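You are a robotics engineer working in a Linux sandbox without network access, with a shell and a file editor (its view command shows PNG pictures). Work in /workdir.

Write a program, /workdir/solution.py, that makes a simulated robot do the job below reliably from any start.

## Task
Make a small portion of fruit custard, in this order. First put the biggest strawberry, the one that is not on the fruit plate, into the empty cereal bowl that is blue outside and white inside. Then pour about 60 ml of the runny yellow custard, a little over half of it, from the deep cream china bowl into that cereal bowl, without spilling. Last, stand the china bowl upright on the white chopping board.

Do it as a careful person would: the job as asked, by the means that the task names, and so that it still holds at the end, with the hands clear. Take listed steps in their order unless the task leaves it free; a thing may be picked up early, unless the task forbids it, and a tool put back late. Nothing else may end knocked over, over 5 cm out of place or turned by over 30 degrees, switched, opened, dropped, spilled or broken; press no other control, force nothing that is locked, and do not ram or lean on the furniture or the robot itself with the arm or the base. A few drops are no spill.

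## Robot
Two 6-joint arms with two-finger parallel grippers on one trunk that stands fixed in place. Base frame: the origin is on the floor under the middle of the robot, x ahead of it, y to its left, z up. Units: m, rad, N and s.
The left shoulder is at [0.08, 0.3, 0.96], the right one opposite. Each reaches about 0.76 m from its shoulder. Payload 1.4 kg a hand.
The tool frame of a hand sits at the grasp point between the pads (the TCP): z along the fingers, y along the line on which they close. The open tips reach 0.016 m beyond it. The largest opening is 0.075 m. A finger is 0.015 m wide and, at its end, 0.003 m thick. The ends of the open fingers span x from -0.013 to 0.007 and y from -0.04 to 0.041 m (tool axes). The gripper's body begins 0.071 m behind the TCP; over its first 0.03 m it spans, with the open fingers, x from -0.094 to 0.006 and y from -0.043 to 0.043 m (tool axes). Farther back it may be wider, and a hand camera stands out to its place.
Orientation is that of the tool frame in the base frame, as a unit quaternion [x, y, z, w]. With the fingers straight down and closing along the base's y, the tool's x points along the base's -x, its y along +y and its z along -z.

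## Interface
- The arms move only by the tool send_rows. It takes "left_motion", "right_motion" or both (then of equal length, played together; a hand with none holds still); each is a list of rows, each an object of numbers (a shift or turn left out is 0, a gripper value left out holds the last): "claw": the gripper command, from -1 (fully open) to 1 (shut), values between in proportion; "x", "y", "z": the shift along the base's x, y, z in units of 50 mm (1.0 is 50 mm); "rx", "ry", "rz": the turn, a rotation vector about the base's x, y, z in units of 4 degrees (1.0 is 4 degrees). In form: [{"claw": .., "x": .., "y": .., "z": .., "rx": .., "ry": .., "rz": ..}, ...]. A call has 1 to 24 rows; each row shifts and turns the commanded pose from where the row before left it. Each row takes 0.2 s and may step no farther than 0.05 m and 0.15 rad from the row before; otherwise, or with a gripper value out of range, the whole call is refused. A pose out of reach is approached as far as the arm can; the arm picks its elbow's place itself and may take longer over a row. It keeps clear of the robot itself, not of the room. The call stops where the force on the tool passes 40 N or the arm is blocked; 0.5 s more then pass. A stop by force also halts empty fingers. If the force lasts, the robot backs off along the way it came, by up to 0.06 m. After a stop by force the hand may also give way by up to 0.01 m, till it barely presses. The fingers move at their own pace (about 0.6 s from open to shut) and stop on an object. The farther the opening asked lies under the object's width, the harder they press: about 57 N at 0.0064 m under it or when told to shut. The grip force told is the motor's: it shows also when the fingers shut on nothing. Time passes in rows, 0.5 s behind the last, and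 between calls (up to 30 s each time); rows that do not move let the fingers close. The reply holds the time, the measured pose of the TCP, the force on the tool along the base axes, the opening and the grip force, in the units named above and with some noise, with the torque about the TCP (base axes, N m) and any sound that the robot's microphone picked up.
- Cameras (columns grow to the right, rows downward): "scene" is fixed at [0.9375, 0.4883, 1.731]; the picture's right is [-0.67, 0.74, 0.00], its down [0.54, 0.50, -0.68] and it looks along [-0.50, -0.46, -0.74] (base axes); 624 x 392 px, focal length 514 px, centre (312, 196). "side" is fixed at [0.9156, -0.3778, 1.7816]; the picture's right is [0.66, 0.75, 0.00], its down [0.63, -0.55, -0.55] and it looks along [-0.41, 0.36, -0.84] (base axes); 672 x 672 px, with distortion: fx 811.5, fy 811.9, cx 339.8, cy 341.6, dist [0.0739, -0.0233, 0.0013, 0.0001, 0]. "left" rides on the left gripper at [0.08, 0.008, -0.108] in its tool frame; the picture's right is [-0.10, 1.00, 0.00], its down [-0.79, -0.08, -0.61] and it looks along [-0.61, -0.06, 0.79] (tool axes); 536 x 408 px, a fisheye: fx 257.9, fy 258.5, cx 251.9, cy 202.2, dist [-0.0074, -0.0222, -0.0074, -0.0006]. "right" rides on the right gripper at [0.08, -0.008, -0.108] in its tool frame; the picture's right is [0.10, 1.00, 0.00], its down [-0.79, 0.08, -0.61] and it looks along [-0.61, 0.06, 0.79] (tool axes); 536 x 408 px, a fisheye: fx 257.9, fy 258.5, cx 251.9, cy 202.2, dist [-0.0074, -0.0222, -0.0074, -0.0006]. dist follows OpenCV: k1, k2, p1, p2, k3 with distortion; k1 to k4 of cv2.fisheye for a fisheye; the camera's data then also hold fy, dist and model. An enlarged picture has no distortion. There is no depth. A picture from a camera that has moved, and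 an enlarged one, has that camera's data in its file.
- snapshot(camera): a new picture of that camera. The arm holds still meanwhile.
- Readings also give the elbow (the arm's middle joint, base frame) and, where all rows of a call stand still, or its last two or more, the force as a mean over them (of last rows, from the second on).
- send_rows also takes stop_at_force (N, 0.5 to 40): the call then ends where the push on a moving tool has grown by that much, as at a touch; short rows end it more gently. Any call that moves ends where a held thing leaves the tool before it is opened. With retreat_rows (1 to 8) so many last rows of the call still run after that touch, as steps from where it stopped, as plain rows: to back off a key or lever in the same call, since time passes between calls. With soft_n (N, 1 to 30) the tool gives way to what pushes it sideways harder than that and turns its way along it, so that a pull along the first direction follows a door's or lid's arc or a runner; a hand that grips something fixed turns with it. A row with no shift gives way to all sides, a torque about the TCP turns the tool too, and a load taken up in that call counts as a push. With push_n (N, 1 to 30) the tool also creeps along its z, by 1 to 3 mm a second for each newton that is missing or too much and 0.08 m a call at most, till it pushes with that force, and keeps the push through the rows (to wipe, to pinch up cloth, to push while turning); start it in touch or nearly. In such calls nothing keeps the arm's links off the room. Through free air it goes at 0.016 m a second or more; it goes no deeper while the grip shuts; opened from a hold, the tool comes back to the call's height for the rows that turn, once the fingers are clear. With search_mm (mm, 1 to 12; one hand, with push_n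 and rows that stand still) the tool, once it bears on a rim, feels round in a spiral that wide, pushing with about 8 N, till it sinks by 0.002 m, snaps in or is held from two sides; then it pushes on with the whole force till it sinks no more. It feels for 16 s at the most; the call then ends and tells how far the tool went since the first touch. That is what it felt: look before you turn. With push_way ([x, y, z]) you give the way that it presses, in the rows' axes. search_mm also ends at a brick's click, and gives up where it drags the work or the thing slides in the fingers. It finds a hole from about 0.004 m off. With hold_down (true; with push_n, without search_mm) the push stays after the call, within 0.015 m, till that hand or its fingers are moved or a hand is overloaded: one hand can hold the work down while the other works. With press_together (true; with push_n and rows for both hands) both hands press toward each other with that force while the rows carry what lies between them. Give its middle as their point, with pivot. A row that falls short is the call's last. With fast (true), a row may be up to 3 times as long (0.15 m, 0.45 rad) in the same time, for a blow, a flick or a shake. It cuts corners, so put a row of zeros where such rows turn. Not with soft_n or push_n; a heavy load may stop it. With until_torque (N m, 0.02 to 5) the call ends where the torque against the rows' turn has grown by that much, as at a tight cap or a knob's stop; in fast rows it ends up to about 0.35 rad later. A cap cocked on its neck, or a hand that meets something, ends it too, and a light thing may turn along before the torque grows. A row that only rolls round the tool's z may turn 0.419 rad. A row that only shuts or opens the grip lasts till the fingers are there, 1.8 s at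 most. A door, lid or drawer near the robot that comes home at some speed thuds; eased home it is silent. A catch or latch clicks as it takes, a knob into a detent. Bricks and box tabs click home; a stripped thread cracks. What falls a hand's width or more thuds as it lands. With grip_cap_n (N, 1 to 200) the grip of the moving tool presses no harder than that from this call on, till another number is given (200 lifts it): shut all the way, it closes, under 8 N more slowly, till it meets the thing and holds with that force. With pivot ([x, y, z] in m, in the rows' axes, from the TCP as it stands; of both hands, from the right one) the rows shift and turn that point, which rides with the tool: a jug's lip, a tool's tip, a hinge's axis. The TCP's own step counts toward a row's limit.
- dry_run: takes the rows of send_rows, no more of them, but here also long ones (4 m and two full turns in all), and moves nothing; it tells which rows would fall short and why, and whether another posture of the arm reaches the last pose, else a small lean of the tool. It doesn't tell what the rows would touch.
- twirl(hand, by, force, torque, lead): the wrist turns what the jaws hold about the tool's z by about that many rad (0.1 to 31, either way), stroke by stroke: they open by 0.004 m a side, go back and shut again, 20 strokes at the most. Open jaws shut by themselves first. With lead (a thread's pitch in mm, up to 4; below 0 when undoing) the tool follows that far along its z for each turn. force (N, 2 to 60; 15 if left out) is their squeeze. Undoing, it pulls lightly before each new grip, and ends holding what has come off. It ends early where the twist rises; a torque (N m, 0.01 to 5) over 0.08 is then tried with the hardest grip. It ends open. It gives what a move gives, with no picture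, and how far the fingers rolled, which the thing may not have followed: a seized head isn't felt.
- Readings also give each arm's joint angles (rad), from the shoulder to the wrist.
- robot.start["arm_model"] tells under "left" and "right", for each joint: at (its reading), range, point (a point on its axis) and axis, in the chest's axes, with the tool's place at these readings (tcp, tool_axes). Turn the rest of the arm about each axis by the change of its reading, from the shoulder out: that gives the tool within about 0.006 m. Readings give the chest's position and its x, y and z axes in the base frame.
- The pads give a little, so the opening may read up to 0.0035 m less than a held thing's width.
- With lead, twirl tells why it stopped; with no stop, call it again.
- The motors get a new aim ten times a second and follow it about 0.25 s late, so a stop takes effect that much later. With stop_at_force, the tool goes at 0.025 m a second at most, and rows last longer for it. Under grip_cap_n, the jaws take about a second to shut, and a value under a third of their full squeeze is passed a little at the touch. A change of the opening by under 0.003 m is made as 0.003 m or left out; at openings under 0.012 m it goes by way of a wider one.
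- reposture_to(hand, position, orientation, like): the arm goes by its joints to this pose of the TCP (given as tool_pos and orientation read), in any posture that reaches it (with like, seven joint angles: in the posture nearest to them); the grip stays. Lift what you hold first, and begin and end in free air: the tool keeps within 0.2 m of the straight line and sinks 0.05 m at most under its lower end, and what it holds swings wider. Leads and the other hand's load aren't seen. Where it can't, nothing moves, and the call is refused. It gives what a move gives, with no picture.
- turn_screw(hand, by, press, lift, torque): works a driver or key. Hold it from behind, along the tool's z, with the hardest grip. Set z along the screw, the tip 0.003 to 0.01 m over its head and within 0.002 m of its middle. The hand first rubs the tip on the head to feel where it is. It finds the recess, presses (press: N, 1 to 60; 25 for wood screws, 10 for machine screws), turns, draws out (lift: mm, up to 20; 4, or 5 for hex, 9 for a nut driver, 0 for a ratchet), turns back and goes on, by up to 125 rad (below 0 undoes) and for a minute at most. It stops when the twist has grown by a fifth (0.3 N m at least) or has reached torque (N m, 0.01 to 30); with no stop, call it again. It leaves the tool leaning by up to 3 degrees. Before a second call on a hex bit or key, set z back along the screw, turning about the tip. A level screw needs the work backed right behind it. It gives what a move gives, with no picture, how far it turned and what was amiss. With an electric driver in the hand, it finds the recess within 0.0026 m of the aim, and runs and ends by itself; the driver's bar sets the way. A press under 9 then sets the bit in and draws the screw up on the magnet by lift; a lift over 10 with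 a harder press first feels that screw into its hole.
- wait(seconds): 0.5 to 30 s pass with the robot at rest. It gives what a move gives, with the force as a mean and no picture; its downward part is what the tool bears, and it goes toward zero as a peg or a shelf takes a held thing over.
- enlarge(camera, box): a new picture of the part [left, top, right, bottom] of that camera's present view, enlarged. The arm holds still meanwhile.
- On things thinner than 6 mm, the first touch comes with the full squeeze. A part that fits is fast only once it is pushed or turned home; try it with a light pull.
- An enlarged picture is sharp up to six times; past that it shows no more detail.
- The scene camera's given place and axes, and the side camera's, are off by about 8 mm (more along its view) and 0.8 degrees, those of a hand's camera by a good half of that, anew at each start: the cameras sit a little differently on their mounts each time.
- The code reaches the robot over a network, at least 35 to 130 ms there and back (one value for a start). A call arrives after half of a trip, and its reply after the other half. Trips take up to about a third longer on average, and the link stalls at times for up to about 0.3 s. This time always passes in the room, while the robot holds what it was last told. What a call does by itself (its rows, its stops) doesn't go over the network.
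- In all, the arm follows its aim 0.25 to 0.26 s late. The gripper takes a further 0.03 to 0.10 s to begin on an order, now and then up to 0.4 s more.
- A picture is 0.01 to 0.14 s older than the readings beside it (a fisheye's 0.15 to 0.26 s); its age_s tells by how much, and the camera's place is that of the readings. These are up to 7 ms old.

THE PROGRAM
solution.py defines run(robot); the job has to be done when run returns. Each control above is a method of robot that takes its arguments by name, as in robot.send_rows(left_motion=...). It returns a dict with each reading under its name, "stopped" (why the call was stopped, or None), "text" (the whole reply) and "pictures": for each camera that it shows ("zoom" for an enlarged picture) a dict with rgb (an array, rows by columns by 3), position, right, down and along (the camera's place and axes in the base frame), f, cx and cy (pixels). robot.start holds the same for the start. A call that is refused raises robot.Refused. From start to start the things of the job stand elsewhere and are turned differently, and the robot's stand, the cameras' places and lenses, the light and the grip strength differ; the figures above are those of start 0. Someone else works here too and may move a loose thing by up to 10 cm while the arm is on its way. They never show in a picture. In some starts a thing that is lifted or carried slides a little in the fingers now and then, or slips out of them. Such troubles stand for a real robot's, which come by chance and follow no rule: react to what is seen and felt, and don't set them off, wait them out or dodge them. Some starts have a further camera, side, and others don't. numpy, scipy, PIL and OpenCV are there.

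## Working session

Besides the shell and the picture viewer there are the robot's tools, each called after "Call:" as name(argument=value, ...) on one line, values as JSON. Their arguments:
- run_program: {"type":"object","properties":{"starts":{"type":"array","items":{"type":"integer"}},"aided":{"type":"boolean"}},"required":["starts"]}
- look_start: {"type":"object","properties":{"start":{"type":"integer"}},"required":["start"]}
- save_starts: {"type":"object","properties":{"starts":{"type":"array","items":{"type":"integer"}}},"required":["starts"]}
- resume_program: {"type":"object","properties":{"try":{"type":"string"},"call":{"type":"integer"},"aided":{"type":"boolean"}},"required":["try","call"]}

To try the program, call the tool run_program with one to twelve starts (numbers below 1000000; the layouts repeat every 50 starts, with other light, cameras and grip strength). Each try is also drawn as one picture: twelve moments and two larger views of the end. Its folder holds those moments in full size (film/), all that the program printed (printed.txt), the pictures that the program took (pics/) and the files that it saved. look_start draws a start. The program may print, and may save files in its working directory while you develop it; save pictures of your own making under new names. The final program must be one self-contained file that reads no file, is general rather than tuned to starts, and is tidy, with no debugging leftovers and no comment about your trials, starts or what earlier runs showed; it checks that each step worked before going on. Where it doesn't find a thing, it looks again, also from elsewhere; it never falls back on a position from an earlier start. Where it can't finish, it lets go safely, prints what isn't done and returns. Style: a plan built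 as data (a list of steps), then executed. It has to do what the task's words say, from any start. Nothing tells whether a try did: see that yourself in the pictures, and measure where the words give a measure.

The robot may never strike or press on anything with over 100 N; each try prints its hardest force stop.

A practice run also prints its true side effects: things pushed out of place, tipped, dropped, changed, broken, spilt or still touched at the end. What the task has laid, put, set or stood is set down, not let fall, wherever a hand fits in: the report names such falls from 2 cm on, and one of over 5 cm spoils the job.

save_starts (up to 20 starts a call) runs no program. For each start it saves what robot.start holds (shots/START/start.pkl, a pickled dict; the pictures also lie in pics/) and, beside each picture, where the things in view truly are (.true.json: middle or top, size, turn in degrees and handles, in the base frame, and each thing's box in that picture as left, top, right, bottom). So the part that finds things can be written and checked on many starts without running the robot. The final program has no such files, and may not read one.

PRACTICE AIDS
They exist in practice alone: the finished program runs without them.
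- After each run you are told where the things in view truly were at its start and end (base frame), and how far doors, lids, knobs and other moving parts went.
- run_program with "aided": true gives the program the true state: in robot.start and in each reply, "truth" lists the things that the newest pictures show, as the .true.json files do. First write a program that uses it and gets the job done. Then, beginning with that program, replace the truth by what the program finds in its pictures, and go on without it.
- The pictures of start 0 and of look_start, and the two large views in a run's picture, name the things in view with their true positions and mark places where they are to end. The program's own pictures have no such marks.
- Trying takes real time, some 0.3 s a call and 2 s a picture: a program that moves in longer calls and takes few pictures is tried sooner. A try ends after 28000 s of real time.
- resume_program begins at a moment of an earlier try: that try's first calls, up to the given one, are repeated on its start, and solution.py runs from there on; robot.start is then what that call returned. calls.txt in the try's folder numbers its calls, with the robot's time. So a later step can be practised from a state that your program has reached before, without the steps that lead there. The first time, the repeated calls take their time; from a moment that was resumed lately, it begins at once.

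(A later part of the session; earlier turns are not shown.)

```bash
cd /workdir; ls; cat runs/008_start1/log.txt
```

```text
dev
pics
runs
shots
solution.py
src
start0
   0.0 STEP find the things call 0
   0.0      find_berry 001_scene [466.7 -81.2 917.1] tilt 0.0 sup 1.00 err [6.7 3.8 -0.9] truetilt 0
   0.0      find_berry 002_side [460.2 -91.1 919.9] tilt 0.0 sup 1.00 err [0.2 -6.1 1.9] truetilt 0
   0.0      find_cereal 001_scene [625.4 -146.6 984.9] tilt 2.1 sup 1.00 err [2.4 0.4 16.9] truetilt 0
   0.0      find_cereal 002_side [620.8 -156.6 967.4] tilt 1.4 sup 1.00 err [-2.2 -9.6 -0.6] truetilt 0
   0.0      find_china 001_scene [572.0 -377.6 975.7] tilt 0.5 sup 1.00 err [0.0 0.4 24.7] truetilt 0
   0.0      find_china 002_side [571.5 -386.0 952.6] tilt 0.8 sup 0.88 err [-0.5 -8.0 1.6] truetilt 0
   0.0      find_board 001_scene [488.0 176.0 912.0] tilt 90.0 sup 0.97 err [12.0 11.0 0.0] truetilt 0
   0.0      find_board 002_side [476.0 156.0 912.0] tilt 90.0 sup 1.04 err [0.0 -9.0 0.0] truetilt 0
   0.0 STEP result True
   0.0 STEP put the strawberry into the cereal bowl call 2
   0.0   before open [307.0 -300.5 884.9] w 0.0750  TRUE big straw [460.0 -85.0 918.0] tilt 0  TRUE china [572.0 -378.0 926.0] tilt 0  TRUE cereal bowl [623.0 -147.0 934.0] tilt 0
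   2.4     berry_grip_pose [461.3 -88.1 921.3] pitch 20 roll 3 rel [-1.2 -0.6 3.8]
   7.8   swing (calls 5-5) right at [458.4 -89.0 1013.0] dq [ 0.   -0.02 -0.    0.01 -0.   -0.  ]
   8.5   settle (calls 6-6) right to [461.3 -88.1 1006.3] miss [1.9 0.6 3.4] [ 0.4 -0.9  0.2] elbow 0.93
   8.5      find_berry 007_right [459.3 -76.8 919.7] tilt 0.0 sup 1.00 err [-0.7 8.2 1.7] truetilt 0
   8.5   level_by (calls 8-7) right lean [0. 0. 0.] place [459.3 -76.8 919.7]
   8.5     berry_grip_pose [458.1 -77.5 923.5] pitch 20 roll 3 rel [-1.2 -0.7 3.8]
  12.2   settle (calls 8-9) right to [458.1 -77.5 963.5] miss [1.1 0.3 -3.0] [-0.3  0.4 -0.3] elbow 1.14
  12.2      find_berry 010_right [457.6 -79.2 919.5] tilt 0.0 sup 1.00 err [-2.4 5.8 1.5] truetilt 0
  12.2   level_by (calls 11-10) right lean [-0. -0. -0.] place [457.6 -79.2 919.5]
  12.2     berry_grip_pose [456.4 -79.8 923.2] pitch 20 roll 3 rel [-1.2 -0.7 3.8]
  14.9   settle (calls 11-12) right to [456.4 -79.8 963.2] miss [-1.6 0.2 -1.1] [-0.1 -0.1  0.1] elbow 1.18
  17.3   settle (calls 13-14) right to [456.4 -79.8 923.2] miss [0.5 0.1 0.7] [ 0.2 -0.5  0. ] elbow 1.34
  20.9   shut (calls 15-15) right at [455.7 -79.2 923.3] width 0.0370 force 4.3 TRUE big straw [457.0 -83.0 918.0] tilt 0 TRUE china [572.0 -378.0 926.0] tilt 0
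  23.1     berry_release_pose [640.9 -144.0 937.3] pitch 42 roll 0 rel [12.9 3.5 -30.7]
  30.5   swing (calls 17-17) right at [575.2 -158.2 1021.6] dq [ 0.01  0.03 -0.01  0.02  0.    0.01]
  31.5   settle (calls 18-18) right to [576.2 -161.4 1033.0] miss [0.2 0.8 0.8] [-0.1  0.  -0. ] elbow 1.01
  31.5      find_cereal 019_right [627.4 -143.8 978.2] tilt 4.2 sup 0.83 err [4.4 3.2 10.2] truetilt 0
  31.5   level_by (calls 20-19) right lean [ 2.1  3.1 -1.9] place [625.2 -147.3 975.3]
  31.5     berry_release_pose [630.5 -145.8 944.7] pitch 38 roll 0 rel [5.3 1.4 -30.5]
  39.8   settle (calls 20-21) right to [570.9 -161.9 1033.0] miss [-0.7 -0.9 0.4] [ 0.3 -0.2 -0.2] elbow 1.04
  44.1   settle (calls 22-23) right to [630.5 -145.8 944.7] miss [0.4 -0.3 0.7] [ 0.2 -0.2  0.1] elbow 0.93
  44.1   before open [630.9 -146.1 945.4] w 0.0368  TRUE big straw [632.0 -146.0 935.0] tilt 21  TRUE china [572.0 -378.0 926.0] tilt 0  TRUE cereal bowl [623.0 -147.0 934.0] tilt 0
  50.9   swing (calls 27-27) right at [275.4 -300.6 1019.2] dq [-0.   -0.02 -0.02  0.02 -0.   -0.01]
  58.5   shut (calls 29-29) left at [306.5 298.7 1003.3] width 0.0000 force 0.1 TRUE big straw [640.0 -145.0 926.0] tilt 0 TRUE china [572.0 -378.0 926.0] tilt 0
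  62.7   swing (calls 30-30) left at [598.8 -37.5 1169.2] dq [-0.    0.01 -0.04  0.05  0.01 -0.01]
  62.7      find_cereal 031_left [619.6 -158.1 1001.0] tilt 4.0 sup 1.00 err [-3.4 -11.1 33.0] truetilt 0
  62.7   level_by (calls 32-31) left lean [-2.6 -2.6  1.6] place [617.0 -146.4 992.9]
  62.7      fit_cereal 032_left [618.9 -147.2 992.1] tilt 0.9 sup 0.94 err [-4.1 -0.2 24.1] truetilt 0
  62.7      berry_in 032_left True
  62.7 STEP result True
  62.7 STEP pour 60 ml of custard into the cereal bowl call 32
  63.9   swing (calls 33-33) right at [274.7 -301.3 1011.6] dq [-0.   -0.01  0.    0.01 -0.   -0.01]
  63.9      find_china 034_scene [572.0 -377.6 975.8] tilt 0.5 sup 1.00 err [-0.0 0.4 24.8] truetilt 0
  63.9      find_china 035_side [571.5 -385.6 952.8] tilt 0.7 sup 0.86 err [-0.5 -7.6 1.8] truetilt 0
  63.9   before open [274.7 -301.3 1011.6] w 0.0508  TRUE big straw [640.0 -145.0 926.0] tilt 0  TRUE china [572.0 -378.0 926.0] tilt 0  TRUE cereal bowl [623.0 -147.0 934.0] tilt 0
  65.9     china_grip_pose [546.3 -422.4 946.2] pitch 57 roll 16 rel [-31.1 -41.4 -4.8]
  68.9   swing (calls 37-37) right at [521.8 -414.0 1019.7] dq [ 0.    0.01 -0.02  0.02 -0.01 -0.01]
  72.0   settle (calls 38-41) right to [519.1 -415.5 1016.2] miss [0.4 -1.0 0.2] [-0.   0.2 -0.3] elbow 1.96
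  72.0      fit_china 042_right [571.7 -380.5 961.5] tilt 1.9 sup 0.95 err [-0.3 -2.5 10.5] truetilt 0
  72.0   level_by (calls 43-42) right lean [ 1.7  1.3 -2.3] place [573.0 -381.7 961.9]
  72.0     china_grip_pose [541.8 -423.1 957.1] pitch 57 roll 16 rel [-31.2 -41.4 -4.8]
  74.4   settle (calls 43-44) right to [538.4 -422.2 992.1] miss [0.4 1.0 1.9] [ 0.1 -0.3  0.1] elbow 1.92
  74.4      fit_china 045_right [574.0 -381.9 962.2] tilt 0.1 sup 0.92 err [2.0 -3.9 11.2] truetilt 0
  74.4   level_by (calls 46-45) right lean [ 1.7  1.4 -2.3] place [574.0 -381.9 962.3]
  74.4     china_grip_pose [542.7 -423.3 957.5] pitch 57 roll 16 rel [-31.2 -41.4 -4.8]
  75.4   settle (calls 46-46) right to [539.3 -422.4 992.5] miss [-0.7 -0.3 0.4] [ 0.3 -0.2  0.1] elbow 1.92
  80.1   settle (calls 47-51) right to [542.7 -423.3 957.5] miss [-0.3 0.3 -1.3] [-0.1  0.2 -0. ] elbow 2.00
  82.3   shut (calls 52-52) right at [543.2 -423.2 957.3] width 0.0052 force 33.7 TRUE big straw [640.0 -145.0 926.0] tilt 0 TRUE china [574.0 -380.0 926.0] tilt 1
  84.7      fit_china 054_right [558.5 -380.8 967.6] tilt 5.3 sup 0.73 err [5.5 -2.8 12.6] truetilt 7
  84.7   feel_china (calls 54-54) slid True grip [6.5 49.9 7.5] [-0.786  0.289 -0.546] w 0.0052
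  86.8   settle (calls 55-55) right to [511.7 -415.3 1032.8] miss [2.5 -2.1 0.5] [-0.8  0.5 -0. ] elbow 1.88
  86.8      find_cereal 056_left [617.3 -145.1 990.8] tilt 0.3 sup 1.00 err [-5.7 1.9 22.8] truetilt 0
  86.8   level_by (calls 57-56) left lean [-2.6 -2.4  1.3] place [616.8 -145.9 991.3]
  86.8      fit_cereal 057_left [617.6 -147.1 989.1] tilt 0.7 sup 0.94 err [-5.4 -0.1 21.1] truetilt 0
  93.1   settle (calls 58-59) right to [622.3 -256.7 1056.1] miss [0.6 -0.1 3.1] [ 0.3 -0.3  0.3] elbow 1.33
  93.1      fit_china 060_right [638.0 -205.1 1059.8] tilt 1.8 sup 0.71 err [1.0 1.9 9.8] truetilt 1
  93.1   feel_china (calls 60-60) slid True grip [8.9 51.3 13.9] [-0.772  0.322 -0.548] w 0.0048
  93.1      find_cereal 061_left [616.6 -145.8 991.5] tilt 0.2 sup 0.87 err [-6.4 1.2 23.5] truetilt 0
  93.1   level_by (calls 62-61) left lean [-2.5 -2.3  1.1] place [616.4 -146.5 991.9]
  93.1      fit_cereal 062_left [617.3 -147.7 989.6] tilt 0.6 sup 0.80 err [-5.7 -0.7 21.6] truetilt 0
  93.1      find_china 063_left None
  93.1   X aim Trouble('the left hand does not see the china bowl')
  93.1      find_cereal 064_left [616.4 -146.5 992.0] tilt 0.0 sup 0.85 err [-6.6 0.5 24.0] truetilt 0
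  93.1   level_by (calls 65-64) left lean [-2.5 -2.3  1.1] place [616.4 -146.6 992.0]
  93.1      fit_cereal 065_left [617.3 -147.8 989.7] tilt 0.6 sup 0.80 err [-5.7 -0.8 21.7] truetilt 0
  96.2   settle (calls 66-66) right to [621.0 -260.4 1059.9] miss [0.2 3.8 -0.7] [-0.1 -0.1 -0. ] elbow 1.32
  96.2      fit_china 067_right [632.7 -205.3 1061.4] tilt 0.6 sup 0.75 err [1.7 -2.3 10.4] truetilt 1
  96.2   feel_china (calls 67-67) slid False grip [8.9 51.3 13.9] [-0.772  0.322 -0.548] w 0.0048
  96.2      find_cereal 068_left [616.4 -146.5 991.9] tilt 0.1 sup 0.84 err [-6.6 0.5 23.9] truetilt 0
  96.2   level_by (calls 69-68) left lean [-2.6 -2.3  1.2] place [616.5 -146.2 991.8]
  96.2      fit_cereal 069_left [617.5 -147.4 989.5] tilt 0.6 sup 0.78 err [-5.5 -0.4 21.5] truetilt 0
  96.2      find_china 070_left None
  96.2   X aim Trouble('the left hand does not see the china bowl')
  96.2      find_cereal 071_left [616.5 -146.1 991.7] tilt 0.0 sup 0.84 err [-6.5 0.9 23.7] truetilt 0
  96.2   level_by (calls 72-71) left lean [-2.5 -2.3  1.2] place [616.5 -146.2 991.8]
  96.2      fit_cereal 072_left [617.5 -147.5 989.5] tilt 0.6 sup 0.78 err [-5.5 -0.5 21.5] truetilt 0
  99.2   settle (calls 73-73) right to [621.3 -260.1 1059.8] miss [-0.4 -0.0 -0.9] [-0.1  0.3  0. ] elbow 1.31
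  99.2      fit_china 074_right [632.4 -208.6 1061.0] tilt 0.4 sup 0.75 err [1.4 -2.6 10.0] truetilt 1
  99.2   feel_china (calls 74-74) slid False grip [8.9 51.3 13.9] [-0.772  0.322 -0.548] w 0.0048
  99.2      find_cereal 075_left [616.5 -146.2 991.9] tilt 0.0 sup 0.84 err [-6.5 0.8 23.9] truetilt 0
  99.2   level_by (calls 76-75) left lean [-2.5 -2.3  1.2] place [616.6 -146.3 991.9]
  99.2      fit_cereal 076_left [617.6 -147.5 989.5] tilt 0.6 sup 0.79 err [-5.4 -0.5 21.5] truetilt 0
  99.2      find_china 077_left None
  99.2   X aim Trouble('the left hand does not see the china bowl')
  99.2 STEP result False
  99.2 STEP clear the hands call 77
 106.9   settle (calls 79-80) right to [542.4 -423.0 986.2] miss [-2.1 -0.8 -0.8] [ 0.1  0.1 -0.5] elbow 1.92
 115.2   touch_down (calls 81-88) z-h 8.0 TRUE china [594.0 -387.0 929.0] tilt 9
 115.2   before open [552.4 -427.0 964.2] w 0.0041  TRUE big straw [640.0 -145.0 926.0] tilt 0  TRUE china [594.0 -387.0 929.0] tilt 9  TRUE cereal bowl [623.0 -147.0 934.0] tilt 0
 118.0   settle (calls 90-90) right to [549.1 -425.8 999.2] miss [1.7 -0.5 -5.0] [0.1 0.2 0.1] elbow 1.95
 122.3   swing (calls 92-92) right at [274.9 -301.7 1012.1] dq [-0.01 -0.01 -0.    0.01  0.    0.01]
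 126.3   swing (calls 93-93) left at [280.6 297.5 1008.2] dq [ 0.01  0.01 -0.   -0.01 -0.    0.01]
 126.3 STEP result True
 126.3 cpu 23
```

```bash
cd /workdir; cat src/a_head.py src/b_vision.py
```

```text
"""Fruit custard: strawberry into the cereal bowl, 60 ml of custard over it, china bowl onto the board.

The fixed cameras tell roughly where things are. The hand cameras measure each thing against the
hand just before it is touched, and the left one reads the custard's level between short pours.
"""
from collections import namedtuple

import cv2
import numpy as np
from scipy.optimize import least_squares
from scipy.spatial.transform import Rotation

UP = np.array([0.0, 0.0, 1.0])
DEG = np.pi / 180

PORTION_ML = 60.0
FILLING_ML = 110.0
BERRY_RADIUS = 0.0175
BOARD_SIZE = np.array([0.30, 0.20])

# Heights of the counter, the board's top, the strawberry's middle and the two rims.
COUNTER_Z = 0.900
BOARD_Z = COUNTER_Z + 0.012
BERRY_Z = COUNTER_Z + BERRY_RADIUS
CHINA_Z = COUNTER_Z + 0.051
CEREAL_Z = COUNTER_Z + 0.068


class Trouble(Exception):
    """A step did not work; it may be tried again."""


# ---------------------------------------------------------------- geometry

def unit(v):
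    v = np.asarray(v, float)
    return v / np.maximum(np.linalg.norm(v, axis=-1, keepdims=True), 1e-12)


def rot(vector):
    return Rotation.from_rotvec(vector).as_matrix()


def rotvec(matrix):
    return Rotation.from_matrix(matrix).as_rotvec()


def angle_between(a, b):
    return np.arctan2(np.linalg.norm(np.cross(a, b), axis=-1), np.sum(a * b, axis=-1))


def turn_onto(a, b):
    """The shortest turn that takes direction a onto direction b."""
    return rot(unit(np.cross(a, b)) * angle_between(a, b))


def heading(angle):
    angle = np.asarray(angle, float)
    return np.stack([np.cos(angle), np.sin(angle), np.zeros_like(angle)], axis=-1)


def circle(count):
    return heading(np.arange(count) * 2 * np.pi / count)


def flat_distance(a, b):
    return np.linalg.norm((np.asarray(a) - b)[..., :2], axis=-1)


def at_height(point, z):
    return np.array([point[0], point[1], z])


def grid(*axes):
    """All combinations of the given values, one array per axis."""
    return [a.ravel() for a in np.meshgrid(*axes, indexing="ij")]


class BowlShape:
    """A round bowl. Profiles are (radius, height) in mm from the middle of the rim, top down."""

    def __init__(self, outside, inside):
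        self.outside = np.array(outside) / 1000
        self.inside = np.array(inside) / 1000
        self.radius = self.outside[:, 0].max()
        self.height = -self.outside[-1, 1]
        self.floor = self.inside[-1, 1]
        self.levels = np.arange(self.floor, self.inside[0, 1], 0.0001)
        self.volumes = np.cumsum(np.pi * self.inner_radius(self.levels) ** 2) * 0.0001 * 1e6
        self.skin = np.concatenate([circle(72) * r + UP * z for r, z in self.outside])

    def inner_radius(self, level):
        return np.interp(level, self.inside[::-1, 1], self.inside[::-1, 0])

    def millilitres(self, level, tilt):
        """What the bowl holds, tilted, up to a level that is measured from the middle of its rim."""
        radii = self.inner_radius(self.levels)
        wet = np.clip((level - self.levels * np.cos(tilt)) / (radii * np.sin(tilt) + 1e-6), -1, 1)
        return np.sum(radii ** 2 * (np.arccos(-wet) + wet * np.sqrt(1 - wet ** 2))) * 0.0001 * 1e6

    def level_of(self, millilitres):
        return float(np.interp(millilitres, self.volumes, self.levels))

    def gap(self, points):
        """Distance from the wall of points that are given from the middle of the rim."""
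        outline = np.concatenate([[[0, self.floor]], self.inside[::-1], self.outside])
        start, run = outline[:-1], np.diff(outline, axis=0)
        flat = np.stack([np.hypot(points[..., 0], points[..., 1]), points[..., 2]], axis=-1)
        offset = flat[..., None, :] - start
        share = np.clip(np.sum(offset * run, axis=-1) / np.sum(run * run, axis=-1), 0, 1)
        return np.linalg.norm(offset - share[..., None] * run, axis=-1).min(axis=-1)


CHINA = BowlShape(
    outside=[(53.4, 0), (54.8, -1.3), (54.3, -5), (53.2, -10), (52, -15), (50.3, -20), (48.3, -25),
             (46, -30), (43.2, -35), (39.6, -40), (34.5, -45), (27, -51)],
    inside=[(51.5, -1), (49.5, -10), (47.5, -16), (45.2, -21.4), (43.6, -25), (41.1, -30), (38, -35),
            (33.5, -40), (25, -44.5)])
CEREAL = BowlShape(
    outside=[(73.8, 0), (75, -2), (72.5, -15), (66, -30), (56, -45), (37, -61), (36, -68)],
    inside=[(72, -1), (69, -15), (62.5, -30), (53.5, -43.7), (48.6, -48.5), (43.8, -52.6), (38.5, -57),
            (33, -61.2)])

# A thing as seen. For a bowl: the middle of its rim and its axis. For the board: the middle of its top
# and the way of its long side. support tells how well the picture bears it out.
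Seen = namedtuple("Seen", "place axis support")

# ---------------------------------------------------------------- pictures

class View:
    """A picture with its camera and the colour measures that the finders use."""

    def __init__(self, picture):
        self.position = np.array(picture["position"], float)
        axes = np.column_stack([picture["right"], picture["down"], picture["along"]])
        self.axes = Rotation.from_matrix(axes).as_matrix()
        self.focal = np.array([picture["f"], picture.get("fy", picture["f"])])
        self.centre = np.array([picture["cx"], picture["cy"]]) - 0.5
        self.model, self.dist = picture.get("model"), picture.get("dist")
        self.size = np.array(picture["rgb"].shape[1::-1])
        rgb = cv2.GaussianBlur(picture["rgb"].astype(np.float32), (0, 0), 0.8)
        red, green, blue = np.moveaxis(rgb, -1, 0)
        self.log = np.log(rgb + 10)
        self.light = np.log(red + 10)
        self.yellow = (np.minimum(red, green) - blue) / ((red + green) / 2 + 10)
        self.red = (red - np.maximum(green, blue)) / (red + 10)
        self.blue = (blue - np.maximum(red, 0.7 * green)) / (blue + 10)

    def turn_about(self, point, turn):
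        self.position = point + turn @ (self.position - point)
        self.axes = turn @ self.axes

    def project(self, points):
        local = (np.asarray(points, float) - self.position) @ self.axes
        across, ahead = local[..., :2], local[..., 2:]
        k = self.dist
        if self.model == "fisheye":
            angle = np.arctan2(np.linalg.norm(across, axis=-1, keepdims=True), ahead)
            s = np.minimum(angle ** 2, 1.7)
            plane = unit(across) * angle * (1 + s * (k[0] + s * (k[1] + s * (k[2] + s * k[3]))))
            plane = np.where(angle > 1.1, 10.0, plane)
        else:
            plane = across / np.maximum(ahead, 1e-3)
            if self.model:
                s = np.minimum(np.sum(plane ** 2, axis=-1, keepdims=True), 1)
                plane = plane * (1 + s * (k[0] + s * (k[1] + s * k[4])))
        return plane * self.focal + self.centre

    def shows(self, points, margin=2):
        pixels = self.project(points)
        return np.all((pixels >= margin) & (pixels < self.size - margin), axis=-1)

    @staticmethod
    def read(channel, pixels):
        """The channel at an array of pixels; not a number outside the picture."""
        table = np.clip(pixels.reshape(-1, pixels.shape[-2], 2), -99, 9999).astype(np.float32)
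        values = cv2.remap(channel, table[..., 0], table[..., 1], cv2.INTER_LINEAR,
                           borderMode=cv2.BORDER_CONSTANT, borderValue=(np.nan,) * 4)
        return values.reshape(pixels.shape[:-1] + channel.shape[2:])


CELL = 0.004
WORK_AREA = np.stack(np.meshgrid(np.arange(0.20, 0.92, CELL), np.arange(-0.70, 0.70, CELL), [0.0],
                                 indexing="ij"), axis=-1)[:, :, 0]
SHOULDERS = np.array([[0.08, 0.3, 0.96], [0.08, -0.3, 0.96]])
FROM_SHOULDER = np.min([flat_distance(WORK_AREA, s) for s in SHOULDERS], axis=0)


def masked_mean(values, kernel, least=0.5):
    """Mean of a top-down map under a kernel; not a number where too little of it is in view."""
    kernel = kernel.astype(np.float32) / kernel.sum()
    seen = np.isfinite(values).astype(np.float32)
    total, share = (cv2.filter2D(m, -1, kernel, borderType=cv2.BORDER_CONSTANT)
                    for m in (np.nan_to_num(values), seen))
    return np.where(share > least, total / np.maximum(share, 1e-3), np.nan)


def ring_mean(values, inner, outer):
    steps = np.arange(-int(outer / CELL) - 1, int(outer / CELL) + 2) * CELL
    distance = np.hypot(*np.meshgrid(steps, steps))
    return masked_mean(values, (distance >= inner) & (distance <= outer))


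def best_spots(view, score_at, heights, allowed, count):
    """The best-scoring separate places on top-down maps of the picture at the given heights."""
    scores = np.array([score_at(view.project(WORK_AREA + UP * z)) for z in heights])
    scores = np.where(allowed & np.isfinite(scores), scores, 0)
    spots = []
    while len(spots) < count and scores.max() > 0:
        k, i, j = np.unravel_index(scores.argmax(), scores.shape)
        spots.append(WORK_AREA[i, j] + UP * heights[k])
        scores[:, flat_distance(WORK_AREA, spots[-1]) < 0.05] = 0
    return spots


def find_edges(view, channel, points, next_points, middle, reach):
    """For points on an outline: the nearest strong edge in the picture, its normal and its strength."""
    pixels = view.project(points)
    along = unit(view.project(next_points) - pixels)
    normals = np.column_stack([along[:, 1], -along[:, 0]])
    normals *= np.sign(np.sum((pixels - view.project(middle)) * normals, axis=1, keepdims=True))
    steps = np.arange(-np.ceil(reach) - 1, np.ceil(reach) + 1.1, 0.5)
    profile = view.read(channel, pixels[:, None] + steps[:, None] * normals[:, None])
    drop = np.nan_to_num(profile[:, :-4] - profile[:, 4:])
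    if drop.ndim == 3:
        drop = np.linalg.norm(drop * [0.7, 0.7, 0.4], axis=-1)
    steps = steps[2:-2]
    peak = np.clip((drop * np.exp(-0.5 * (steps / steps[-1]) ** 2)).argmax(axis=1), 1, len(steps) - 2)
    before, top, after = (drop[np.arange(len(drop)), peak + k] for k in (-1, 0, 1))
    shift = steps[peak] + 0.25 * np.clip((before - after) / np.minimum(before - 2 * top + after, -1e-6), -2, 2)
    return pixels + shift[:, None] * normals, normals, top


def fit_outline(view, shape, outlines, start, reaches, tilt_doubt):
    """Move a bowl's model until its outlines lie on edges in the picture.

    outlines(eye) gives (channel, points, next points) in the bowl's frame for a camera at eye.
    """
    upright = turn_onto(UP, start.axis)
    x = np.concatenate([start.place, [0, 0]])

    def frame(x):
        return upright @ rot([x[3], x[4], 0])

    for reach in reaches:
        rim, axes = x[:3], frame(x)
        scale = np.ptp(view.project(rim + circle(16) * shape.radius @ axes.T), axis=0).max() / (2 * shape.radius)
        if not view.shows(rim, -50) or scale > 1e4:
            return Seen(start.place, start.axis, 0.0)
        parts = [(points, *find_edges(view, channel, rim + points @ axes.T, rim + onward @ axes.T,
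                                      rim + points.mean(axis=0) @ axes.T, max(reach * scale, 2.5)))
                 for channel, points, onward in outlines((view.position - rim) @ axes) if len(points) > 5]
        model, found, normals, strength = (np.concatenate(column) for column in zip(*parts))
        weight = np.clip(strength / 0.15, 0, 1)

        def misses(x):
            return np.sum((view.project(x[:3] + model @ frame(x).T) - found) * normals, axis=1)

        softness = max(0.6, reach * scale / 6)
        x = least_squares(
            lambda x: np.concatenate([softness * np.arctan(misses(x) / softness) * weight, x[3:] / tilt_doubt]),
            x, x_scale=[0.01, 0.01, 0.01, 0.1, 0.1], max_nfev=20).x
    confirmed = (np.abs(misses(x)) < max(1.0, 0.0007 * scale)) & (strength > 0.05)
    return Seen(x[:3], frame(x)[:, 2], confirmed.mean())


def rim_crossing(eye, points):
    """How far from a bowl's axis the lines of sight to points pass the plane of its rim."""
    return np.linalg.norm(points[..., :2] + (eye - points)[..., :2]
                          * (-points[..., 2:] / (eye[2] - points[..., 2:])), axis=-1)


def fit_cereal(view, start, reaches=(0.016, 0.010, 0.005, 0.003, 0.002)):
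    rim = circle(120) * CEREAL.outside[0, 0] - UP * 0.0004
    return fit_outline(view, CEREAL, lambda eye: [(view.light, rim, np.roll(rim, -1, axis=0))],
                       start, reaches, tilt_doubt=0.15)


def fit_china(view, start, millilitres=0, tilt_doubt=0.1, reaches=(0.010, 0.007, 0.004, 0.002, 0.0015)):
    """Fit the china bowl by its silhouette and by the part of its rim that has custard behind it."""
    level = CHINA.level_of(millilitres)
    lip = circle(120) * CHINA.inside[0, 0] + UP * CHINA.inside[0, 1]

    def outlines(eye):
        sight = (CHINA.skin - eye) @ turn_onto(UP, unit(-eye))
        flat = sight[:, :2] / sight[:, 2:]
        hull = cv2.convexHull(flat.astype(np.float32), returnPoints=False)[:, 0]
        hull = np.append(hull, hull[0])
        length = np.concatenate([[0], np.cumsum(np.linalg.norm(np.diff(flat[hull], axis=0), axis=1))])
        marks = np.linspace(0, length[-1], 120, endpoint=False)
        points, onward = (np.column_stack([np.interp(m, length, c) for c in CHINA.skin[hull].T])
                          for m in (marks, marks + length[-1] / 500))
        behind = lip + (lip - eye) * (level - lip[0, 2]) / min(lip[0, 2] - eye[2], -1e-4)
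        edged = (flat_distance(behind, 0) < CHINA.inner_radius(level) - 0.005) & (millilitres > 0)
        return [(view.log, points, onward), (view.yellow, lip[edged], np.roll(lip, -1, axis=0)[edged])]

    return fit_outline(view, CHINA, outlines, start, reaches, tilt_doubt)


def custard_in(view, shape, bowl, up):
    """Millilitres under the level line at which a bowl's inner wall turns yellow; None without such a line."""
    axes = turn_onto(UP, bowl.axis)
    wall = circle(120) * shape.inner_radius(shape.levels)[:, None, None] + UP * shape.levels[:, None, None]
    in_sight = rim_crossing((view.position - bowl.place) @ axes, wall) < shape.inside[0, 0] - 0.003
    yellow = np.where(in_sight, view.read(view.yellow, view.project(bowl.place + wall @ axes.T)), np.nan)
    height = wall @ (up @ axes)
    step = np.clip(yellow[:-12] - yellow[12:], -0.3, 0.3)
    usable = np.isfinite(step) & (height[12:] - height[:-12] > 0.0005)
    borders = np.arange(-0.07, 0, 0.0002)
    total, count = (np.histogram(height[6:-6][usable], borders, weights=w)[0] for w in (step[usable], None))
    line = total / np.maximum(count, 50)
    if line.max() < 0.04:
        return None
    weight = np.maximum(line - 0.6 * line.max(), 0) * (np.abs(np.arange(len(line)) - line.argmax()) <= 6)
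    return shape.millilitres(np.average(borders[1:] - 0.0001, weights=weight), angle_between(bowl.axis, up))


def search_area(near, limit):
    return FROM_SHOULDER < limit if near is None else flat_distance(WORK_AREA, near) < 0.15


def upright_bowls(view, score, fit, height, sunk, allowed):
    """Bowls fitted at the best-scoring spots; the score looks at what lies sunk under the rim."""
    spots = best_spots(view, score, height - sunk + np.array([-0.015, 0, 0.015]), allowed, 3)
    bowls = [fit(Seen(spot + UP * sunk, UP, 0)) for spot in spots]
    return [bowl for bowl in sorted(bowls, key=lambda bowl: -bowl.support)
            if bowl.support > 0.55 and angle_between(bowl.axis, UP) < 15 * DEG and abs(bowl.place[2] - height) < 0.08]


def find_cereal(view, near=None):
    """The bowl that is white inside and blue outside."""
    def score(pixels):
        light, blue = view.read(view.light, pixels), np.clip(view.read(view.blue, pixels) - 0.1, 0, 0.3)
        paler = np.minimum(ring_mean(light, 0.058, 0.071), ring_mean(light, 0, 0.058) + 0.3)
        bluer = ring_mean(blue, 0.075, 0.092) - 2 * ring_mean(blue, 0, 0.072)
        return paler - ring_mean(light, 0.078, 0.092) + 12 * bluer

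    def blue_outside(bowl):
        points = bowl.place + CEREAL.skin
        in_sight = (rim_crossing(view.position - bowl.place, CEREAL.skin) > CEREAL.radius + 0.002) & view.shows(points)
        blue = view.read(view.blue, view.project(points))[in_sight]
        return np.mean(blue > 0.15) > 0.25 if len(blue) > 20 else bowl.support > 0.7

    bowls = upright_bowls(view, score, lambda start: fit_cereal(view, start), CEREAL_Z, 0, search_area(near, 0.82))
    return next(filter(blue_outside, bowls), None)


def find_china(view, near=None, millilitres=FILLING_ML):
    """The cream bowl with custard in it."""
    def score(pixels):
        yellow = view.read(view.yellow, pixels)
        return ring_mean(yellow, 0, 0.028) - np.maximum(ring_mean(yellow, 0.056, 0.072), 0.1)

    def holds_custard(bowl):
        pool = bowl.place + circle(40) * np.linspace(0, 0.04, 9)[:, None, None]
        return np.mean(view.read(view.yellow, view.project(pool)) > 0.3) > 0.12

    bowls = upright_bowls(view, score, lambda start: fit_china(view, start, millilitres),
                          CHINA_Z if near is None else near[2], -CHINA.level_of(millilitres) / 2,
                          search_area(near, 0.80))
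    return next(filter(holds_custard, bowls), None)


def berry_in(view, cereal):
    inside = cereal.place + circle(40) * np.linspace(0.005, 0.045, 9)[:, None, None] + UP * (CEREAL.floor + 0.025)
    return np.mean(view.read(view.red, view.project(inside)) > 0.35) > 0.03


def red_blob(view, spot):
    """Direction and apparent radius (rad) of the red patch that the camera sees at spot."""
    sight = spot - view.position
    steps = np.linspace(-1, 1, 121) * 2.6 * BERRY_RADIUS / np.linalg.norm(sight)
    frame = turn_onto(UP, unit(sight))
    rays = np.stack(np.meshgrid(steps, steps, [1.0]), axis=-1)[:, :, 0] @ frame.T
    red = np.nan_to_num(view.read(view.red, view.project(view.position + rays)))
    mask = (red > 0.62 * np.percentile(red[45:76, 45:76], 85)) & (red > 0.25)
    mask = cv2.morphologyEx(mask.astype(np.uint8), cv2.MORPH_OPEN, np.ones((5, 5), np.uint8))
    contours = cv2.findContours(mask, cv2.RETR_EXTERNAL, cv2.CHAIN_APPROX_NONE)[0]
    if not contours:
        return None
    moments = cv2.moments(cv2.convexHull(max(contours, key=cv2.contourArea)))
    x, y = (np.interp(moments[m] / moments["m00"], np.arange(121), steps) for m in ("m10", "m01"))
    return unit(frame @ [x, y, 1]), np.sqrt(moments["m00"] / np.pi) * (steps[1] - steps[0])


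def find_berry(view, near=None):
    """The strawberry that lies by itself on the counter; its distance follows from its height and size."""
    def score(pixels):
        red = np.clip((view.read(view.red, pixels) - 0.3) / 0.2, 0, 1)
        return ring_mean(red, 0, 0.016) - 4 * ring_mean(red, 0.040, 0.075) - 0.3

    for spot in best_spots(view, score, [BERRY_Z], search_area(near, 0.70), 3):
        blob = red_blob(view, spot)
        if blob is None:
            continue
        ray, radius = blob
        by_size, by_height = BERRY_RADIUS / np.sin(radius), (BERRY_Z - view.position[2]) / ray[2]
        if 0.7 < by_size / by_height < 1.4:
            weights = [(0.04 * by_size) ** -2, (0.005 / ray[2]) ** -2]
            return Seen(view.position + ray * np.average([by_size, by_height], weights=weights), UP, 1.0)
    return None


def find_board(view, near=None):
    """The chopping board: an even, pale rectangle of its size with darker surroundings."""
    light = view.read(view.log[..., 1].copy(), view.project(WORK_AREA + UP * BOARD_Z))
    filled = np.nan_to_num(light)
    rough = np.minimum(np.abs(light - cv2.medianBlur(filled, 5)), 0.06)
    tinted = np.abs(view.read(view.yellow, view.project(WORK_AREA + UP * BOARD_Z)))
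    pale = np.clip(light - np.nanpercentile(light, 50) - 0.2, -0.3, 0.5) - 8 * rough - np.maximum(tinted - 0.15, 0)
    pale = np.nan_to_num(np.where(np.isfinite(light), pale, 0)).astype(np.float32)
    steps = np.arange(-52, 53) * CELL
    x, y = np.meshgrid(steps, steps, indexing="ij")
    allowed = search_area(near, 0.72)
    best = None
    for yaw in np.arange(0, 180, 3) * DEG:
        beyond = np.maximum(np.abs(x * np.cos(yaw) + y * np.sin(yaw)) - BOARD_SIZE[0] / 2,
                            np.abs(y * np.cos(yaw) - x * np.sin(yaw)) - BOARD_SIZE[1] / 2)
        inside, border, around = beyond < 0, (beyond < 0) & (beyond > -0.015), (beyond >= 0) & (beyond < 0.015)
        kernel = inside / inside.sum() + border / border.sum() - around / around.sum()
        score = cv2.filter2D(pale, -1, kernel.astype(np.float32), borderType=cv2.BORDER_CONSTANT) * allowed
        if best is None or score.max() > best.support:
            middle = WORK_AREA[np.unravel_index(score.argmax(), score.shape)] + UP * BOARD_Z
            best = Seen(middle, heading(yaw), score.max())
    return best if best.support > 0.3 else None



def fingertip_pixel(view, guess, outward, slant):
    """The tip of a dark finger that rises from the picture's lower edge, searched around guess."""
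    pixels = np.stack(np.meshgrid(*[np.arange(-25, 25.1, 0.5)] * 2), axis=-1) + guess
    share = np.linspace(0, 1, 8)[:, None]
    edges = [(np.zeros((4, 2)), [0, -1]),
             ([-3 * outward, 4] + share * [30 * slant, 30], [-outward, 0]),
             ([2 * outward, 1] + share * [18 * outward + 26 * slant, 25], [0.8 * outward, -0.6])]
    light = view.log.mean(axis=-1)
    contrast = sum(np.clip(view.read(light, pixels + point + 2 * np.array(normal))
                           - view.read(light, pixels + point - 2 * np.array(normal)), -1, 0.5)
                   for points, normal in edges for point in points)
    return pixels[np.unravel_index(np.nanargmax(contrast), contrast.shape)]


def camera_offset(view, position, axes):
    """How far a hand camera sits from its stated place (tool axes), told by the open fingertips."""
    tips = position + np.array([[0.0064, -0.039, 0.0153], [0.0064, 0.039, 0.0153]]) @ axes.T
    slant = -axes[:, 0] @ view.axes[:, 0]
    seen = [fingertip_pixel(view, guess, outward, slant) for guess, outward in zip(view.project(tips), (-1, 1))]
    fit = least_squares(lambda shift: np.append(view.project(tips - axes @ shift) - seen, shift / 0.005),
                        np.zeros(3), x_scale=0.001)
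    return fit.x if np.abs(fit.fun).max() < 3.5 else np.zeros(3)
```

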